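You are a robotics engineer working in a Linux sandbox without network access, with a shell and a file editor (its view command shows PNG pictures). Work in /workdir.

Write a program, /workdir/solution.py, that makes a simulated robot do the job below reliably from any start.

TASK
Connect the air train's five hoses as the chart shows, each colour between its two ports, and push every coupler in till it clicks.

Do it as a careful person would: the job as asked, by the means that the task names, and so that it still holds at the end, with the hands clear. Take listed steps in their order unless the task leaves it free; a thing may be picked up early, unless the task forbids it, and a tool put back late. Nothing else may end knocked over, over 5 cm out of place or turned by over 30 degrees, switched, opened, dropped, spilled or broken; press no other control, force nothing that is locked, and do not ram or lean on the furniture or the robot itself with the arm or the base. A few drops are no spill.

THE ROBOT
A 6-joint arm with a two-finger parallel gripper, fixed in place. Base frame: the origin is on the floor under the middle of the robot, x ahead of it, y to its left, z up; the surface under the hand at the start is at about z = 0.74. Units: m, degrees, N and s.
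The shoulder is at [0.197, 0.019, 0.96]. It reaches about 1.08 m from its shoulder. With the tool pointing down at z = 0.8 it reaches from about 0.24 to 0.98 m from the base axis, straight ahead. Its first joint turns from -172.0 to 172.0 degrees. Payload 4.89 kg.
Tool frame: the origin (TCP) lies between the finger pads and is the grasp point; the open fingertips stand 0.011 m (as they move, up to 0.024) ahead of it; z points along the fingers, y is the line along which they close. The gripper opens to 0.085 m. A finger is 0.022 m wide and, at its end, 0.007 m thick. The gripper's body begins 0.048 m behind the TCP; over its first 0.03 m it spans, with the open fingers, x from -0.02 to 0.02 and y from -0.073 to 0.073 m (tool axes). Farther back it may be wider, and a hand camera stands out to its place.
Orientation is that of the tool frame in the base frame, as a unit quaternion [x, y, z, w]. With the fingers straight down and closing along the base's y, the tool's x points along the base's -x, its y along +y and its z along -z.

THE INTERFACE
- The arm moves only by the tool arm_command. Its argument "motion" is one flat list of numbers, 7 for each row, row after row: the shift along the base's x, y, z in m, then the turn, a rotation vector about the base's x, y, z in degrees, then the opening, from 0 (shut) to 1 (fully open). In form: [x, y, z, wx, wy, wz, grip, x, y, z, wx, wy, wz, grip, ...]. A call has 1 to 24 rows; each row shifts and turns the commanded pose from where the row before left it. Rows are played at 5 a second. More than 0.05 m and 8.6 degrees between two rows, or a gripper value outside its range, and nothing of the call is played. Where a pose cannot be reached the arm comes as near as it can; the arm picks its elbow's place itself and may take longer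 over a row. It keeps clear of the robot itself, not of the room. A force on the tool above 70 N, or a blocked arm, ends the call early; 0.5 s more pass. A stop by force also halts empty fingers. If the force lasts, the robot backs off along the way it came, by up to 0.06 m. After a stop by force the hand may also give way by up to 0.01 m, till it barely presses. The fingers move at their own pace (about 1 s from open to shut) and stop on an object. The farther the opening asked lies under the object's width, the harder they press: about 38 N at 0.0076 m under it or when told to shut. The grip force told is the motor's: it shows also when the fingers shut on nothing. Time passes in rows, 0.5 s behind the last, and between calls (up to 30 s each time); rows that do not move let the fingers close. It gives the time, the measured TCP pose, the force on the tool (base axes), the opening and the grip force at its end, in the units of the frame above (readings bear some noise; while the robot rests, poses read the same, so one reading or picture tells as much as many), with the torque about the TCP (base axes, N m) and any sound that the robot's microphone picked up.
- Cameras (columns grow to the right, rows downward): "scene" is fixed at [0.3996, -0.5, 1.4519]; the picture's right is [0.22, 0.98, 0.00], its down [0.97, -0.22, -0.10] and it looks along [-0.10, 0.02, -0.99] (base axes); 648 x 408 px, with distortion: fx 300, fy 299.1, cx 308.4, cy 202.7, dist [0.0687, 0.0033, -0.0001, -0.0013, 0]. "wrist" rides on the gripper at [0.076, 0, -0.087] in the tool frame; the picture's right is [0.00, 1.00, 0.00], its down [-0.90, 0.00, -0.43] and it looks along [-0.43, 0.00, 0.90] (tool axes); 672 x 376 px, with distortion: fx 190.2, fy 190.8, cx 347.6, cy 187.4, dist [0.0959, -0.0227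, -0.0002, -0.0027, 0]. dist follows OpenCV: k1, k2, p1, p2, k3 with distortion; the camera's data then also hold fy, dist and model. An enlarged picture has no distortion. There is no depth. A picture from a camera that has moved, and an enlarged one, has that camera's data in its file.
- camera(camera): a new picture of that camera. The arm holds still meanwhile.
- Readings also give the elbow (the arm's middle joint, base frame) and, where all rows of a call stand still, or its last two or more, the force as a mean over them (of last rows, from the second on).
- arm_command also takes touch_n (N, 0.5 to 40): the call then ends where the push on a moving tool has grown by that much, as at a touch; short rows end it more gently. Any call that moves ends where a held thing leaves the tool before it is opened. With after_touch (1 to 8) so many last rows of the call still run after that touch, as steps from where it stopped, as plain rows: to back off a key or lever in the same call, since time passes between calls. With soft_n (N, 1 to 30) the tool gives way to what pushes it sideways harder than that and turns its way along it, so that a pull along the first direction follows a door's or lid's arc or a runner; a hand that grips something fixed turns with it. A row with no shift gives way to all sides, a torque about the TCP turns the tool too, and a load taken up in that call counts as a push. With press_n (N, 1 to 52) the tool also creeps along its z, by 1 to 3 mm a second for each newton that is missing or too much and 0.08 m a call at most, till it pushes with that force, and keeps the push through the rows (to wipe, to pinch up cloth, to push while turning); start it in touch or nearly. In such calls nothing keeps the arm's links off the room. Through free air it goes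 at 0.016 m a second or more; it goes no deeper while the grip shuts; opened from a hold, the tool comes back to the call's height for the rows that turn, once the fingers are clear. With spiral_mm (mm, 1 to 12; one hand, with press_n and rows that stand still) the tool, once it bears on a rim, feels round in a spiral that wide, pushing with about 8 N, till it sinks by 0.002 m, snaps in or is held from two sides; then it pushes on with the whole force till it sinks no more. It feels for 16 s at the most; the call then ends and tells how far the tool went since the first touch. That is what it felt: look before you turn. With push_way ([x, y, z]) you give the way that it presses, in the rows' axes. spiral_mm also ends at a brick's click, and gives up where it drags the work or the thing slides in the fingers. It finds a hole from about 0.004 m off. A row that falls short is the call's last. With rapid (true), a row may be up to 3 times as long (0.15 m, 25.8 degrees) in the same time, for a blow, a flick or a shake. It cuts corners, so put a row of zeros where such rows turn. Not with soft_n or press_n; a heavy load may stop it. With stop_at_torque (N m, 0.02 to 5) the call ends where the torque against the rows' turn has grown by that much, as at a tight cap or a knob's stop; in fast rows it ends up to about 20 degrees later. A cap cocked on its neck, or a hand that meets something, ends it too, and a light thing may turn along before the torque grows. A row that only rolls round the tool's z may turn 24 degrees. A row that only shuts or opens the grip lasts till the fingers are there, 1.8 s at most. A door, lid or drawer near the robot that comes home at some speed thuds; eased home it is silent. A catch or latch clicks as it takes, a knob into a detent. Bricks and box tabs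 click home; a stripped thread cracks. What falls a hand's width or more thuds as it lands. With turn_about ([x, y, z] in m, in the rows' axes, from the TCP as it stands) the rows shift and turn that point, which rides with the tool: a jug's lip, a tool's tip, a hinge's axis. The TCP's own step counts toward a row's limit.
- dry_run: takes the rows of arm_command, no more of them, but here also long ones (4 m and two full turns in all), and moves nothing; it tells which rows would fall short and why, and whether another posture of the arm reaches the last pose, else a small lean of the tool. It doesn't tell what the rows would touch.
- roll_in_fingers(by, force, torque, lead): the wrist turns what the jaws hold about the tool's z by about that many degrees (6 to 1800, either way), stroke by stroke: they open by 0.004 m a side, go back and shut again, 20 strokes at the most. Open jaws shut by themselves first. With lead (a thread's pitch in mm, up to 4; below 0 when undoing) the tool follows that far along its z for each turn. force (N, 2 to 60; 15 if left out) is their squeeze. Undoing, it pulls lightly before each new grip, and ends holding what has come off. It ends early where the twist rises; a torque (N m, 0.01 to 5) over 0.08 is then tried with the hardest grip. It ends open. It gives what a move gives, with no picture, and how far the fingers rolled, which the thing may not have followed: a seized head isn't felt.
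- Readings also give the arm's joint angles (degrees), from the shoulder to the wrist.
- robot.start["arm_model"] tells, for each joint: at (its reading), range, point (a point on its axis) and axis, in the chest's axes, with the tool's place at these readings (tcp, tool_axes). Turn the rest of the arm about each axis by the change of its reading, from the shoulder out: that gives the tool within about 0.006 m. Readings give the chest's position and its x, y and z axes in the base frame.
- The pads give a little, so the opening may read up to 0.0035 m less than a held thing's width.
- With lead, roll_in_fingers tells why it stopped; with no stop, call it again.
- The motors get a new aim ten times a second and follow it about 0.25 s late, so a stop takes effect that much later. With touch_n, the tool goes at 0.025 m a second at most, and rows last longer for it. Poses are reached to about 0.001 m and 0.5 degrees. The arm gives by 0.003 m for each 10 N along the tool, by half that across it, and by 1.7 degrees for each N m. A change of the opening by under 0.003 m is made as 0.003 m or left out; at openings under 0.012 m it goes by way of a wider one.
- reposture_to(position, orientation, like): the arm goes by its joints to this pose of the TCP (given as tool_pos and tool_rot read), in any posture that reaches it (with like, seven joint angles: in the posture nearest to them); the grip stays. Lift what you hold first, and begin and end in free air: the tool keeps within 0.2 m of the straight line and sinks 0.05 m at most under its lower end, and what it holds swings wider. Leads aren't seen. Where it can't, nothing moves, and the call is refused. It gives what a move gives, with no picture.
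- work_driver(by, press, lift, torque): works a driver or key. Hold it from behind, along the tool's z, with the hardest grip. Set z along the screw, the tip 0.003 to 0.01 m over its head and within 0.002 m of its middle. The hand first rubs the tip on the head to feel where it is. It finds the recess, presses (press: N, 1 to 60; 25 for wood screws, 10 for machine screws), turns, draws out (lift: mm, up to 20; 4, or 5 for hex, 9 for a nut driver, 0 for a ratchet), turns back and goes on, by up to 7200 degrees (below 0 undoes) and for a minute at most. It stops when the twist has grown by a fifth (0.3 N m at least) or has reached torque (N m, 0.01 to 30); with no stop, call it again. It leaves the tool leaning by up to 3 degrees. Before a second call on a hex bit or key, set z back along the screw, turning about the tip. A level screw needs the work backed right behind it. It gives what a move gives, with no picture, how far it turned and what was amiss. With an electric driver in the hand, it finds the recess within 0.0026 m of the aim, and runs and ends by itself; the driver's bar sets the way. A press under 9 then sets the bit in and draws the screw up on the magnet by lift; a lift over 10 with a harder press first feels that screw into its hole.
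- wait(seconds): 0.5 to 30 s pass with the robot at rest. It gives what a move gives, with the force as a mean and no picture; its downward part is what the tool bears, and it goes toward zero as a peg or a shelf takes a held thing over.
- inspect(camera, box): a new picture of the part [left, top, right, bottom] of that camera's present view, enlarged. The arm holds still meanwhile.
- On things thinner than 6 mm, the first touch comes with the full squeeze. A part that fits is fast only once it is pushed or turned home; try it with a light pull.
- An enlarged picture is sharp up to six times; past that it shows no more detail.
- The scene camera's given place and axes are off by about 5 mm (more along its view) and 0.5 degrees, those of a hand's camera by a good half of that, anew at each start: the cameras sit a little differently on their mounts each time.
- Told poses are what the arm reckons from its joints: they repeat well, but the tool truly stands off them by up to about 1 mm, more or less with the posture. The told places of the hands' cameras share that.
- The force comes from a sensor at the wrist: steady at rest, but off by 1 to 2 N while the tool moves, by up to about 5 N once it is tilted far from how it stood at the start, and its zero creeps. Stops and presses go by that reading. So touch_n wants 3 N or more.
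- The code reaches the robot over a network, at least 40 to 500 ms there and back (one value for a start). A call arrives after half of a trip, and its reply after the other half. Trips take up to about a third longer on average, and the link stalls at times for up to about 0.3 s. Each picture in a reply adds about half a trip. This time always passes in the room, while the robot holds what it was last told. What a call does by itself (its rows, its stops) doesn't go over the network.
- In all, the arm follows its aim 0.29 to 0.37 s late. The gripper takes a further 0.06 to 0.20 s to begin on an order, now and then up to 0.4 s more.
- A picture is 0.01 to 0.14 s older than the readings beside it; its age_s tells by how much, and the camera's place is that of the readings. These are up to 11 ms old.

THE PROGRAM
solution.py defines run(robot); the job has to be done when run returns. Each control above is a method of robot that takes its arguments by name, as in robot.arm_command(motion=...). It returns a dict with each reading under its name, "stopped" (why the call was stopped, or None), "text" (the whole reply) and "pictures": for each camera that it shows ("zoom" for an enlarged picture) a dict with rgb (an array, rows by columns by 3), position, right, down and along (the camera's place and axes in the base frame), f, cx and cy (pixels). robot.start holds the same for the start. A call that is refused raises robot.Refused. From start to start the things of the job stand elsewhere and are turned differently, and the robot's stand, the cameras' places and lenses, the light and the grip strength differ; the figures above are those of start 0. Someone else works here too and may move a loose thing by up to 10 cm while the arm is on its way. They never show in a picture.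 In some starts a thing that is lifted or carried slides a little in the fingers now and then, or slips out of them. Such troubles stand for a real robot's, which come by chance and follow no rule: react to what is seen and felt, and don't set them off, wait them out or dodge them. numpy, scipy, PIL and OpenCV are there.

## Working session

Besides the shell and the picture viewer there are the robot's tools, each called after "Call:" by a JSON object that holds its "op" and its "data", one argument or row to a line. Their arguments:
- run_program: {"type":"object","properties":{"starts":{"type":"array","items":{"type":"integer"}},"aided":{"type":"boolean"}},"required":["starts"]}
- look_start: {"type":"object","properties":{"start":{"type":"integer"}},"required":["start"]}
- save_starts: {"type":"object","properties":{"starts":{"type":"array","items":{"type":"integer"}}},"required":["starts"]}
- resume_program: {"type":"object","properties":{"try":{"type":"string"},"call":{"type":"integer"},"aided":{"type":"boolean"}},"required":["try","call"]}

Start 0 reads:
time: 0.0
tool_pos: [0.2568, -0.4432, 1.102]
tool_rot: [0.0, 1.0, 0.0, 0.0]
contact_force: [0.0, 0.0, 0.0]
moment: [0.0, 0.0, 0.0]
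finger_gap: 0.0851
finger_force: 0.1
joint angles: [-82.1, -3.2, 0.0, 99.1, 95.9, 90.0, -82.1]
elbow: [0.064, 0.0252, 1.3839]
chest position: [-0.0, -0.0, 0.96]
chest axes: [[1.0, 0.0, 0.0], [0.0, 1.0, 0.0], [0.0, 0.0, 1.0]]
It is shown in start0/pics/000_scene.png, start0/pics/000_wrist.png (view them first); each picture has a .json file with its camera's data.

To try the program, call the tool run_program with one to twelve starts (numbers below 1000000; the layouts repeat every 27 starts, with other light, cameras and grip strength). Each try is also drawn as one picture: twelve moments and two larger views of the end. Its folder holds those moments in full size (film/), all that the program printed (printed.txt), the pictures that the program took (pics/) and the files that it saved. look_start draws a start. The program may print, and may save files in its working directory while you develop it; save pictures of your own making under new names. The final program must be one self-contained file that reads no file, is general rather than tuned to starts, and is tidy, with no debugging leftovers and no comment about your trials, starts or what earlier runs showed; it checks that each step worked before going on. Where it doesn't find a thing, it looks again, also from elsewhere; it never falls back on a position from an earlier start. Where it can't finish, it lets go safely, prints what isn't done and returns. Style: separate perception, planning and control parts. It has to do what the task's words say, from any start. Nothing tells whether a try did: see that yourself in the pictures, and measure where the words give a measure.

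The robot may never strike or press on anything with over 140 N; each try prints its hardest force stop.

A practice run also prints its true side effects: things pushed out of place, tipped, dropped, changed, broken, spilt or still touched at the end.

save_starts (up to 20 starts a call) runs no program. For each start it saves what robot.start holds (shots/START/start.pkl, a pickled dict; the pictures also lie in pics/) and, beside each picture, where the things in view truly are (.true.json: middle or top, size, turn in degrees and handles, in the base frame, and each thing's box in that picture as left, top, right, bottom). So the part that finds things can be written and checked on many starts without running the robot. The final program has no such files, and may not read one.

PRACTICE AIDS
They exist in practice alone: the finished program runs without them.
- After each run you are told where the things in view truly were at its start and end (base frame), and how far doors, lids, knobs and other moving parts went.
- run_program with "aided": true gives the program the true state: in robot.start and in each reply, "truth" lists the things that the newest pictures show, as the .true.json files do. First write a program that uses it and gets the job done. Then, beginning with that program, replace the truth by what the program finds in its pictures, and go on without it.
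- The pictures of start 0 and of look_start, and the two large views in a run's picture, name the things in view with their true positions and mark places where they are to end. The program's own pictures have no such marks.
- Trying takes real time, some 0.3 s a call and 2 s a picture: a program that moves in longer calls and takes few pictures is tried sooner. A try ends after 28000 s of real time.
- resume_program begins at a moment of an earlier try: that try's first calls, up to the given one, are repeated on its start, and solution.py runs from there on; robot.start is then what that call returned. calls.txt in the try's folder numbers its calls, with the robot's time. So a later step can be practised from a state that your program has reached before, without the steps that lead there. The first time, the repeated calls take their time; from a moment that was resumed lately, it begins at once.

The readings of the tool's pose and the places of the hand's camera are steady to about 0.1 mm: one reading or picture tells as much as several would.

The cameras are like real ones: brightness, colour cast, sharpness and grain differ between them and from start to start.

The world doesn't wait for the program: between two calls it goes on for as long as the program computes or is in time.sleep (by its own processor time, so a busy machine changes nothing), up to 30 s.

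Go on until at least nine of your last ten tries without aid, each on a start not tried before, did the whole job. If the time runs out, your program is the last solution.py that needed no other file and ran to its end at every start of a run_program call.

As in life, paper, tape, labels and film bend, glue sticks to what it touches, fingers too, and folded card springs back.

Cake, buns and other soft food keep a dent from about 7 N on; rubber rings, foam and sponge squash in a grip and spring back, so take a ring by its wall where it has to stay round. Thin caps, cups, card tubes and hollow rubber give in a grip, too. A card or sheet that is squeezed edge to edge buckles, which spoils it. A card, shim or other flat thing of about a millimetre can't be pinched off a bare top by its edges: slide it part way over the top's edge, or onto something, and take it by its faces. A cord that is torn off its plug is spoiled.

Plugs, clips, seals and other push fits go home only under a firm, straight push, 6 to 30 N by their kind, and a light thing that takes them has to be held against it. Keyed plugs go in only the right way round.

```bash
cd /workdir; ls -laR . | head -50; cat start0/pics/*.json; nproc; python3 -V
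```

```text
.:
total 16
drwxr-xr-x  4 agent agent 4096 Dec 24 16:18 .
drwxr-xr-x 22 root  root  4096 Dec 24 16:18 ..
drwxr-xr-x  2 agent agent 4096 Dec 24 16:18 pics
drwxr-xr-x  3 agent agent 4096 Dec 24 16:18 start0

./pics:
total 8
drwxr-xr-x 2 agent agent 4096 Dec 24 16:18 .
drwxr-xr-x 4 agent agent 4096 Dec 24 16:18 ..

./start0:
total 12
drwxr-xr-x 3 agent agent 4096 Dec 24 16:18 .
drwxr-xr-x 4 agent agent 4096 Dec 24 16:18 ..
drwxr-xr-x 2 agent agent 4096 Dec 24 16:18 pics

./start0/pics:
total 736
drwxr-xr-x 2 agent agent   4096 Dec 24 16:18 .
drwxr-xr-x 3 agent agent   4096 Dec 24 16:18 ..
-rw-r--r-- 1 agent agent    271 Jan  1  1970 000_scene.json
-rw-r--r-- 1 agent agent 332148 Jan  1  1970 000_scene.png
-rw-r--r-- 1 agent agent    275 Jan  1  1970 000_wrist.json
-rw-r--r-- 1 agent agent 400826 Jan  1  1970 000_wrist.png
{"position": [0.3996, -0.5, 1.4519], "right": [0.22, 0.9755, 0.0], "down": [0.9705, -0.2189, -0.101], "along": [-0.0985, 0.0222, -0.9949], "f": 300.0, "cx": 308.4, "cy": 202.7, "fy": 299.1, "dist": [0.0687, 0.0033, -0.0001, -0.0013, 0], "model": "radial", "age_s": 0.096}{"position": [0.1798, -0.4437, 1.1888], "right": [-0.0009, 1.0, 0.0007], "down": [0.9024, 0.0004, 0.4309], "along": [0.4309, 0.001, -0.9024], "f": 190.2, "cx": 347.6, "cy": 187.4, "fy": 190.8, "dist": [0.0959, -0.0227, -0.0002, -0.0027, 0], "model": "radial", "age_s": 0.023}2
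Python 3.13.15
```

View /workdir/start0/pics/000_scene.png

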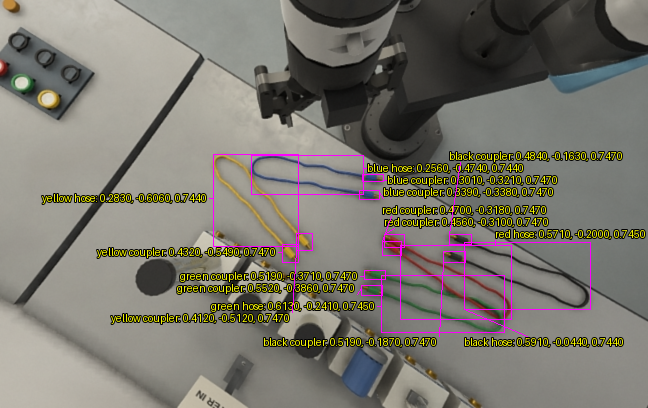

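View /workdir/start0/pics/000_wrist.png

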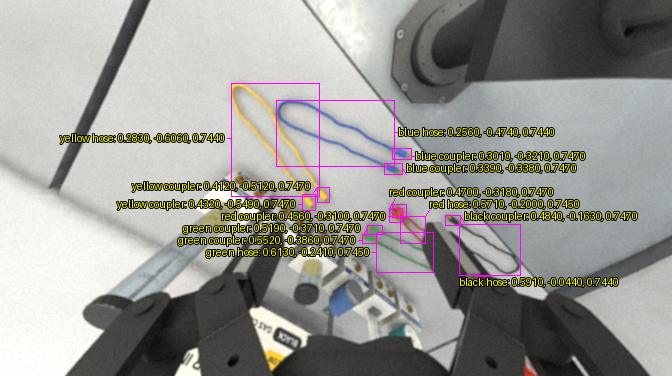

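Call:
{"op": "save_starts", "data": {
  "starts": [0,1,2,3,4,5,6,7,8,9,10,11,12,13]
}}

```text
shots/0: start.pkl, pics/000_scene.true.json, pics/000_wrist.true.json
shots/1: start.pkl, pics/000_scene.true.json, pics/000_wrist.true.json
shots/2: start.pkl, pics/000_scene.true.json, pics/000_wrist.true.json
shots/3: start.pkl, pics/000_scene.true.json, pics/000_wrist.true.json
shots/4: start.pkl, pics/000_scene.true.json, pics/000_wrist.true.json
shots/5: start.pkl, pics/000_scene.true.json, pics/000_wrist.true.json
shots/6: start.pkl, pics/000_scene.true.json, pics/000_wrist.true.json
shots/7: start.pkl, pics/000_scene.true.json, pics/000_wrist.true.json
shots/8: start.pkl, pics/000_scene.true.json, pics/000_wrist.true.json
shots/9: start.pkl, pics/000_scene.true.json, pics/000_wrist.true.json
shots/10: start.pkl, pics/000_scene.true.json, pics/000_wrist.true.json
shots/11: start.pkl, pics/000_scene.true.json, pics/000_wrist.true.json
shots/12: start.pkl, pics/000_scene.true.json, pics/000_wrist.true.json
shots/13: start.pkl, pics/000_scene.true.json, pics/000_wrist.true.json
```

Call:
{"op": "look_start", "data": {
  "start": 1
}}

```text
time: 0.0
tool_pos: [0.5583, 0.0523, 1.0815]
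tool_rot: [0.0, 1.0, 0.0, 0.001]
contact_force: [0.0, 0.0, 0.0]
moment: [0.0, 0.0, 0.0]
finger_gap: 0.0853
finger_force: 0.0
joint angles: [-9.5, -0.6, 0.0, 99.6, 99.1, 90.0, -9.5]
elbow: [0.0571, 0.008, 1.385]
chest position: [-0.0001, -0.0, 0.96]
chest axes: [[1.0, 0.0, 0.0], [0.0, 1.0, 0.0], [0.0, 0.0, 1.0]]
pictures: runs/002_start1/pics/000_scene.png, runs/002_start1/pics/000_wrist.png
```

View /workdir/runs/002_start1/pics/000_scene.png

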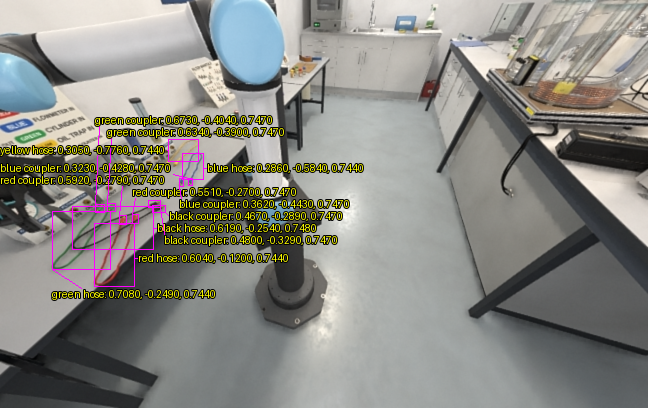

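```bash
cd /workdir; ls shots/0 shots/0/pics; cat shots/0/pics/000_scene.true.json; python3 -c "
import pickle
d=pickle.load(open('shots/0/start.pkl','rb'))
for k,v in d.items():
    if k!='pictures': print(k,v)
    else:
        for c,p in v.items(): print(c,{a:b for a,b in p.items() if a!='rgb'})
"
```

```text
shots/0:
pics
start.pkl

shots/0/pics:
000_scene.json
000_scene.png
000_scene.true.json
000_wrist.json
000_wrist.png
000_wrist.true.json
{"time_s": 0.0, "things": [{"name": "red hose", "centre": [0.571, -0.2, 0.745], "corners": [[0.645, -0.1, 0.743], [0.47, -0.294, 0.747], [0.486, -0.303, 0.747], [0.668, -0.118, 0.743]], "top_z": 0.749, "box": [400, 245, 511, 319]}, {"name": "red coupler", "centre": [0.456, -0.31, 0.747], "size": [0.015, 0.015, 0.047], "yaw": -43.0, "tilt": 90, "foot_top_z": [0.74, 0.755], "box": [384, 234, 404, 247]}, {"name": "red coupler", "centre": [0.47, -0.318, 0.747], "size": [0.015, 0.015, 0.047], "yaw": -44.0, "tilt": 90, "foot_top_z": [0.74, 0.755], "box": [382, 241, 401, 255]}, {"name": "blue hose", "centre": [0.256, -0.474, 0.744], "corners": [[0.292, -0.341, 0.747], [0.196, -0.577, 0.743], [0.223, -0.594, 0.743], [0.331, -0.358, 0.747]], "top_z": 0.747, "box": [251, 155, 363, 194]}, {"name": "blue coupler", "centre": [0.301, -0.321, 0.747], "size": [0.015, 0.015, 0.047], "yaw": -24.0, "tilt": 90, "foot_top_z": [0.74, 0.755], "box": [362, 174, 383, 181]}, {"name": "blue coupler", "centre": [0.339, -0.338, 0.747], "size": [0.015, 0.015, 0.047], "yaw": 156.0, "tilt": 90, "foot_top_z": [0.74, 0.755], "box": [359, 190, 379, 199]}, {"name": "green hose", "centre": [0.613, -0.241, 0.745], "corners": [[0.655, -0.129, 0.748], [0.529, -0.352, 0.747], [0.563, -0.367, 0.747], [0.688, -0.147, 0.75]], "top_z": 0.75, "box": [381, 275, 504, 332]},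 {"name": "green coupler", "centre": [0.519, -0.371, 0.747], "size": [0.015, 0.015, 0.047], "yaw": -29.0, "tilt": 90, "foot_top_z": [0.74, 0.755], "box": [364, 270, 385, 279]}, {"name": "green coupler", "centre": [0.552, -0.386, 0.747], "size": [0.015, 0.015, 0.047], "yaw": -31.0, "tilt": 90, "foot_top_z": [0.74, 0.755], "box": [361, 285, 382, 295]}, {"name": "yellow hose", "centre": [0.283, -0.606, 0.744], "corners": [[0.17, -0.657, 0.743], [0.185, -0.68, 0.743], [0.413, -0.559, 0.747], [0.393, -0.522, 0.747]], "top_z": 0.747, "box": [213, 154, 298, 246]}, {"name": "yellow coupler", "centre": [0.412, -0.512, 0.747], "size": [0.015, 0.015, 0.047], "yaw": -63.0, "tilt": 90, "foot_top_z": [0.74, 0.755], "box": [296, 233, 312, 250]}, {"name": "yellow coupler", "centre": [0.432, -0.549, 0.747], "size": [0.015, 0.015, 0.047], "yaw": 120.0, "tilt": 90, "foot_top_z": [0.74, 0.755], "box": [282, 244, 298, 262]}, {"name": "black hose", "centre": [0.591, -0.044, 0.744], "corners": [[0.646, 0.063, 0.743], [0.496, -0.145, 0.747], [0.531, -0.169, 0.747], [0.676, 0.039, 0.743]], "top_z": 0.747, "box": [464, 242, 590, 309]}, {"name": "black coupler", "centre": [0.484, -0.163, 0.747], "size": [0.015, 0.015, 0.047], "yaw": 146.0, "tilt": 90, "foot_top_z": [0.74, 0.755], "box": [449, 234, 471, 244]}, {"name": "black coupler", "centre": [0.519, -0.187, 0.747], "size": [0.015, 0.015, 0.047], "yaw": -35.0, "tilt": 90, "foot_top_z": [0.74, 0.755], "box": [443, 251, 465, 262]}]}stopped None
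text time: 0.0
tool_pos: [0.2568, -0.4432, 1.102]
tool_rot: [0.0, 1.0, 0.0, 0.0]
contact_force: [0.0, 0.0, 0.0]
moment: [0.0, 0.0, 0.0]
finger_gap: 0.0851
finger_force: 0.1
joint angles: [-82.1, -3.2, 0.0, 99.1, 95.9, 90.0, -82.1]
elbow: [0.064, 0.0252, 1.3839]
chest position: [-0.0, -0.0, 0.96]
chest axes: [[1.0, 0.0, 0.0], [0.0, 1.0, 0.0], [0.0, 0.0, 1.0]]
time 0.0
tool_pos [0.2568, -0.4432, 1.102]
tool_rot [0.0, 1.0, 0.0, 0.0]
contact_force [0.0, 0.0, 0.0]
moment [0.0, 0.0, 0.0]
finger_gap 0.0851
finger_force 0.1
joint angles [-82.1, -3.2, 0.0, 99.1, 95.9, 90.0, -82.1]
elbow [0.064, 0.0252, 1.3839]
chest position [-0.0, -0.0, 0.96]
chest axes [[1.0, 0.0, 0.0], [0.0, 1.0, 0.0], [0.0, 0.0, 1.0]]
scene {'position': array([ 0.3996, -0.5   ,  1.4519]), 'right': array([0.22  , 0.9755, 0.    ]), 'down': array([ 0.9705, -0.2189, -0.101 ]), 'along': array([-0.0985,  0.0222, -0.9949]), 'f': 300.0, 'cx': 308.4, 'cy': 202.7, 'fy': 299.1, 'dist': array([ 0.0687,  0.0033, -0.0001, -0.0013,  0.    ]), 'model': 'radial', 'age_s': 0.096}
wrist {'position': array([ 0.1798, -0.4437,  1.1888]), 'right': array([-9.e-04,  1.e+00,  7.e-04]), 'down': array([9.024e-01, 4.000e-04, 4.309e-01]), 'along': array([ 0.4309,  0.001 , -0.9024]), 'f': 190.2, 'cx': 347.6, 'cy': 187.4, 'fy': 190.8, 'dist': array([ 0.0959, -0.0227, -0.0002, -0.0027,  0.    ]), 'model': 'radial', 'age_s': 0.023}
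arm_model {'at': [-82.1, -3.23, 0.0, 99.1, 95.89, 90.0, -82.11], 'range': [[-170.0, 170.0], [-95.0, 112.0], [0.0, 0.0], [2.0, 164.0], [-66.0, 273.0], [-170.0, 170.0], [-175.0, 175.0]], 'point': [[0.06, 0.0, 0.0], [0.1967, 0.019, 0.0], [0.1967, 0.019, 0.0], [0.0636, 0.0247, 0.4243], [0.1172, -0.3615, 0.3842], [0.243, -0.3441, 0.3842], [0.2568, -0.4432, 0.2843]], 'axis': [[0.0, 0.0, 1.0], [0.9905, 0.1375, 0.0], [0.0, 0.0, 0.0], [0.9905, 0.1375, 0.0], [-0.9905, -0.1375, 0.0], [-0.1375, 0.9905, -0.0004], [0.0, -0.0004, -1.0]], 'slides': [False, False, False, False, False, False, False], 'tcp': [0.2568, -0.4432, 0.1422], 'tool_axes': [[-1.0, -0.0002, 0.0], [-0.0002, 1.0, -0.0004], [0.0, -0.0004, -1.0]]}
```

Call:
{"op": "save_starts", "data": {
  "starts": [14,15,16,17,18,19,20,21,22,23,24,25,26]
}}

```text
shots/14: start.pkl, pics/000_scene.true.json, pics/000_wrist.true.json
shots/15: start.pkl, pics/000_scene.true.json, pics/000_wrist.true.json
shots/16: start.pkl, pics/000_scene.true.json, pics/000_wrist.true.json
shots/17: start.pkl, pics/000_scene.true.json, pics/000_wrist.true.json
shots/18: start.pkl, pics/000_scene.true.json, pics/000_wrist.true.json
shots/19: start.pkl, pics/000_scene.true.json, pics/000_wrist.true.json
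shots/20: start.pkl, pics/000_scene.true.json, pics/000_wrist.true.json
shots/21: start.pkl, pics/000_scene.true.json, pics/000_wrist.true.json
shots/22: start.pkl, pics/000_scene.true.json, pics/000_wrist.true.json
shots/23: start.pkl, pics/000_scene.true.json, pics/000_wrist.true.json
shots/24: start.pkl, pics/000_scene.true.json, pics/000_wrist.true.json
shots/25: start.pkl, pics/000_scene.true.json, pics/000_wrist.true.json
shots/26: start.pkl, pics/000_scene.true.json, pics/000_wrist.true.json
```

```bash
cd /workdir; mkdir -p tools view; cat > tools/mont.py <<'E'
import pickle,sys,numpy as np,cv2
def mont(ims,cols,path,sc=1):
    h=max(i.shape[0] for i in ims);w=max(i.shape[1] for i in ims)
    rows=(len(ims)+cols-1)//cols
    M=np.zeros((rows*h,cols*w,3),np.uint8)
    for k,i in enumerate(ims):
        r,c=divmod(k,cols);M[r*h:r*h+i.shape[0],c*w:c*w+i.shape[1]]=i
    if sc!=1:M=cv2.resize(M,None,fx=sc,fy=sc,interpolation=cv2.INTER_AREA)
    cv2.imwrite(path,M[:,:,::-1])
if __name__=='__main__':
  for cam in('scene','wrist'):
    for b in range(3):
        ims=[]
        for s in range(b*9,b*9+9):
            d=pickle.load(open(f'shots/{s}/start.pkl','rb'))
            im=d['pictures'][cam]['rgb'].copy();cv2.putText(im,str(s),(5,25),0,0.9,(255,0,255),2);ims.append(im)
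        mont(ims,3,f'view/{cam}{b}.png')
E
python3 tools/mont.py; python3 -c "
import pickle,json
for s in range(27):
    d=pickle.load(open(f'shots/{s}/start.pkl','rb'))
    p=d['pictures']['scene'];w=d['pictures']['wrist']
    print(s,d['tool_pos'],d['tool_rot'],d['chest position'],d['arm_model']['point'][1],p['position'],p['f'],p['rgb'].shape,w['f'],w['rgb'].shape, (w['position']-d['tool_pos']).round(3), w['along'].round(2))
    n=set()
    for c in('scene','wrist'):
        n|={t['name'] for t in json.load(open(f'shots/{s}/pics/000_{c}.true.json'))['things']}
    print('   ',[x for x in n if 'hose' not in x and 'coupler' not in x])
"
```

```text
0 [0.2568, -0.4432, 1.102] [0.0, 1.0, 0.0, 0.0] [-0.0, -0.0, 0.96] [0.1967, 0.019, 0.0] [ 0.3996 -0.5     1.4519] 300.0 (408, 648, 3) 190.2 (376, 672, 3) [-0.077 -0.001  0.087] [ 0.43  0.   -0.9 ]
    []
1 [0.5583, 0.0523, 1.0815] [0.0, 1.0, 0.0, 0.001] [-0.0001, -0.0, 0.96] [0.0828, 0.1361, 0.0] [0.2188 0.6477 1.4531] 218.5 (408, 648, 3) 190.2 (376, 672, 3) [-0.076 -0.001  0.087] [ 0.43 -0.   -0.9 ]
    []
2 [0.41, -0.1604, 1.0552] [0.0, 1.0, 0.0, 0.0] [0.0002, 0.0001, 0.9601] [0.1575, 0.0977, 0.0] [ 0.0523 -0.6499  1.4528] 214.3 (408, 648, 3) 190.2 (376, 672, 3) [-0.077  0.001  0.087] [ 0.43 -0.   -0.9 ]
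    []
3 [0.3354, -0.3951, 1.1313] [0.0, 1.0, 0.0, 0.0] [0.0, 0.0001, 0.96] [0.1907, 0.0443, 0.0] [ 0.0523 -0.649   1.2929] 209.4 (408, 648, 3) 190.2 (376, 672, 3) [-0.077 -0.001  0.087] [ 0.43  0.   -0.9 ]
    []
4 [0.428, -0.0821, 1.0658] [0.0, 1.0, 0.001, 0.0] [-0.0, -0.0001, 0.9599] [0.136, 0.1152, 0.0] [0.3986 0.4981 1.4528] 240.4 (408, 648, 3) 190.2 (376, 672, 3) [-0.077 -0.001  0.087] [ 0.43  0.   -0.9 ]
    []
5 [0.5317, -0.3056, 1.138] [0.001, 1.0, 0.0, 0.0] [-0.0, 0.0, 0.96] [0.1604, 0.0946, 0.0] [0.4015 0.498  1.4529] 243.9 (408, 648, 3) 190.2 (376, 672, 3) [-0.075  0.001  0.087] [ 0.43 -0.   -0.9 ]
    []
6 [0.566, -0.27, 1.0446] [0.0, 1.0, 0.0, 0.001] [0.0002, 0.0001, 0.9601] [0.1516, 0.1032, 0.0] [ 0.3998 -0.6486  1.4522] 279.5 (408, 648, 3) 190.2 (376, 672, 3) [-0.077  0.001  0.086] [ 0.43 -0.   -0.9 ]
    []
7 [0.5525, -0.0942, 1.1031] [0.0, 1.0, 0.0, 0.0] [0.0001, -0.0, 0.9601] [0.1212, 0.1237, 0.0] [0.2217 0.6482 1.453 ] 257.7 (408, 648, 3) 190.2 (376, 672, 3) [-0.077 -0.001  0.087] [ 0.43 -0.   -0.9 ]
    []
8 [0.1341, -0.4496, 1.0455] [0.0, 1.0, 0.0, 0.0] [-0.0, 0.0001, 0.9599] [0.1967, -0.0186, 0.0] [ 0.0518 -0.6505  1.4525] 264.7 (408, 648, 3) 190.2 (376, 672, 3) [-0.076  0.002  0.087] [ 0.43 -0.   -0.9 ]
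    []
9 [0.4759, -0.183, 1.0472] [0.0, 1.0, -0.001, 0.001] [0.0002, -0.0, 0.9598] [0.1503, 0.1043, 0.0] [ 0.0518 -0.4988  1.2927] 220.0 (408, 648, 3) 190.2 (376, 672, 3) [-0.075  0.001  0.087] [ 0.43 -0.   -0.9 ]
    []
10 [0.2056, -0.5211, 1.1456] [0.0, 1.0, 0.0, 0.0] [-0.0, -0.0, 0.9601] [0.198, 0.003, 0.0] [0.4023 0.4975 1.2947] 210.4 (408, 648, 3) 190.2 (376, 672, 3) [-0.076  0.001  0.087] [ 0.43  0.   -0.9 ]
    []
11 [0.6114, -0.0769, 1.144] [0.0, 1.0, 0.0, 0.0] [0.0001, -0.0, 0.96] [0.1114, 0.1281, 0.0] [0.3994 0.6466 1.2947] 313.2 (408, 648, 3) 190.2 (376, 672, 3) [-0.076 -0.001  0.087] [ 0.43  0.   -0.9 ]
    []
12 [0.3862, -0.3032, 1.0529] [0.0, 1.0, 0.0, 0.0] [0.0, 0.0, 0.9601] [0.18, 0.0681, 0.0] [ 0.0524 -0.6495  1.2929] 284.1 (408, 648, 3) 190.2 (376, 672, 3) [-0.077 -0.001  0.087] [ 0.43 -0.   -0.9 ]
    []
13 [0.4235, -0.1633, 1.0828] [-0.001, 1.0, -0.002, 0.0] [-0.0001, 0.0, 0.9599] [0.1554, 0.0997, 0.0] [ 0.2218 -0.6491  1.2926] 207.0 (408, 648, 3) 190.2 (376, 672, 3) [-0.076  0.001  0.086] [ 0.43 -0.   -0.9 ]
    []
14 [0.4545, -0.25, 1.0888] [0.0, 1.0, 0.001, 0.0] [0.0, 0.0, 0.9599] [0.1642, 0.0905, 0.0] [0.4007 0.4965 1.2952] 234.8 (408, 648, 3) 190.2 (376, 672, 3) [-0.077 -0.001  0.087] [ 0.43  0.   -0.9 ]
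    []
15 [0.1825, -0.4546, 1.1278] [0.0, 1.0, 0.0, -0.001] [0.0, -0.0001, 0.96] [0.198, -0.0033, 0.0] [ 0.3999 -0.6485  1.4523] 241.8 (408, 648, 3) 190.2 (376, 672, 3) [-0.075  0.     0.087] [ 0.43 -0.   -0.9 ]
    []
16 [0.0863, -0.5074, 1.0882] [0.0, 1.0, 0.0, 0.0] [0.0001, 0.0, 0.9601] [0.1948, -0.0295, 0.0] [ 0.3989 -0.4997  1.4522] 207.0 (408, 648, 3) 190.2 (376, 672, 3) [-0.076 -0.001  0.087] [ 0.43 -0.   -0.9 ]
    []
17 [0.2128, -0.3964, 1.0765] [0.0, 1.0, -0.001, 0.0] [0.0, 0.0001, 0.9601] [0.1978, 0.0065, 0.0] [ 0.3997 -0.6486  1.4522] 278.0 (408, 648, 3) 190.2 (376, 672, 3) [-0.077 -0.     0.086] [ 0.43 -0.   -0.9 ]
    []
18 [0.1353, -0.5973, 1.0748] [0.0, 1.0, 0.0, 0.0] [-0.0001, 0.0001, 0.9602] [0.1973, -0.0137, 0.0] [ 0.2207 -0.499   1.4522] 207.0 (408, 648, 3) 190.2 (376, 672, 3) [-0.075  0.001  0.086] [ 0.43 -0.   -0.9 ]
    []
19 [0.107, -0.5634, 1.1398] [0.0, 1.0, 0.0, 0.0] [-0.0, -0.0, 0.9601] [0.1963, -0.0214, 0.0] [ 0.3984 -0.6493  1.4524] 211.4 (408, 648, 3) 190.2 (376, 672, 3) [-0.076 -0.001  0.087] [ 0.43 -0.   -0.9 ]
    []
20 [0.5482, -0.1176, 1.0942] [0.0, 1.0, 0.0, 0.001] [0.0001, 0.0, 0.9599] [0.1269, 0.1207, 0.0] [ 0.0521 -0.6499  1.4526] 261.7 (408, 648, 3) 190.2 (376, 672, 3) [-0.076  0.001  0.087] [ 0.43  0.   -0.9 ]
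    []
21 [0.4062, -0.458, 1.0629] [0.0, 1.0, 0.0, 0.0] [-0.0001, 0.0, 0.96] [0.1865, 0.0552, 0.0] [ 0.0518 -0.649   1.2925] 210.2 (408, 648, 3) 190.2 (376, 672, 3) [-0.077  0.001  0.087] [ 0.43  0.   -0.9 ]
    []
22 [0.5568, -0.068, 1.1372] [-0.001, 1.0, 0.0, 0.001] [0.0, -0.0, 0.96] [0.1146, 0.1267, 0.0] [0.2194 0.6472 1.4533] 261.9 (408, 648, 3) 190.2 (376, 672, 3) [-0.077 -0.001  0.087] [ 0.43 -0.   -0.9 ]
    []
23 [0.6008, -0.003, 1.1383] [0.0, 1.0, 0.0, 0.0] [-0.0, -0.0001, 0.9599] [0.0949, 0.1335, 0.0] [0.2198 0.6475 1.453 ] 296.7 (408, 648, 3) 190.2 (376, 672, 3) [-0.077 -0.001  0.087] [ 0.43 -0.   -0.9 ]
    []
24 [0.2989, -0.4588, 1.0866] [0.0, 1.0, 0.0, 0.0] [-0.0, 0.0001, 0.9599] [0.1947, 0.0298, 0.0] [0.3983 0.647  1.2948] 238.4 (408, 648, 3) 190.2 (376, 672, 3) [-0.076  0.001  0.087] [ 0.43  0.   -0.9 ]
    []
25 [0.4062, -0.4866, 1.0948] [0.0, 1.0, 0.0, 0.0] [-0.0002, 0.0002, 0.96] [0.1875, 0.0528, 0.0] [ 0.0519 -0.6513  1.4527] 232.6 (408, 648, 3) 190.2 (376, 672, 3) [-0.076  0.001  0.087] [ 0.43 -0.   -0.9 ]
    []
26 [0.0146, -0.4547, 1.0872] [0.002, 1.0, 0.001, 0.0] [0.0, -0.0, 0.9601] [0.1873, -0.0532, 0.0] [ 0.3994 -0.6491  1.4521] 227.5 (408, 648, 3) 190.2 (376, 672, 3) [-0.078 -0.     0.087] [ 0.43  0.   -0.9 ]
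    []
```

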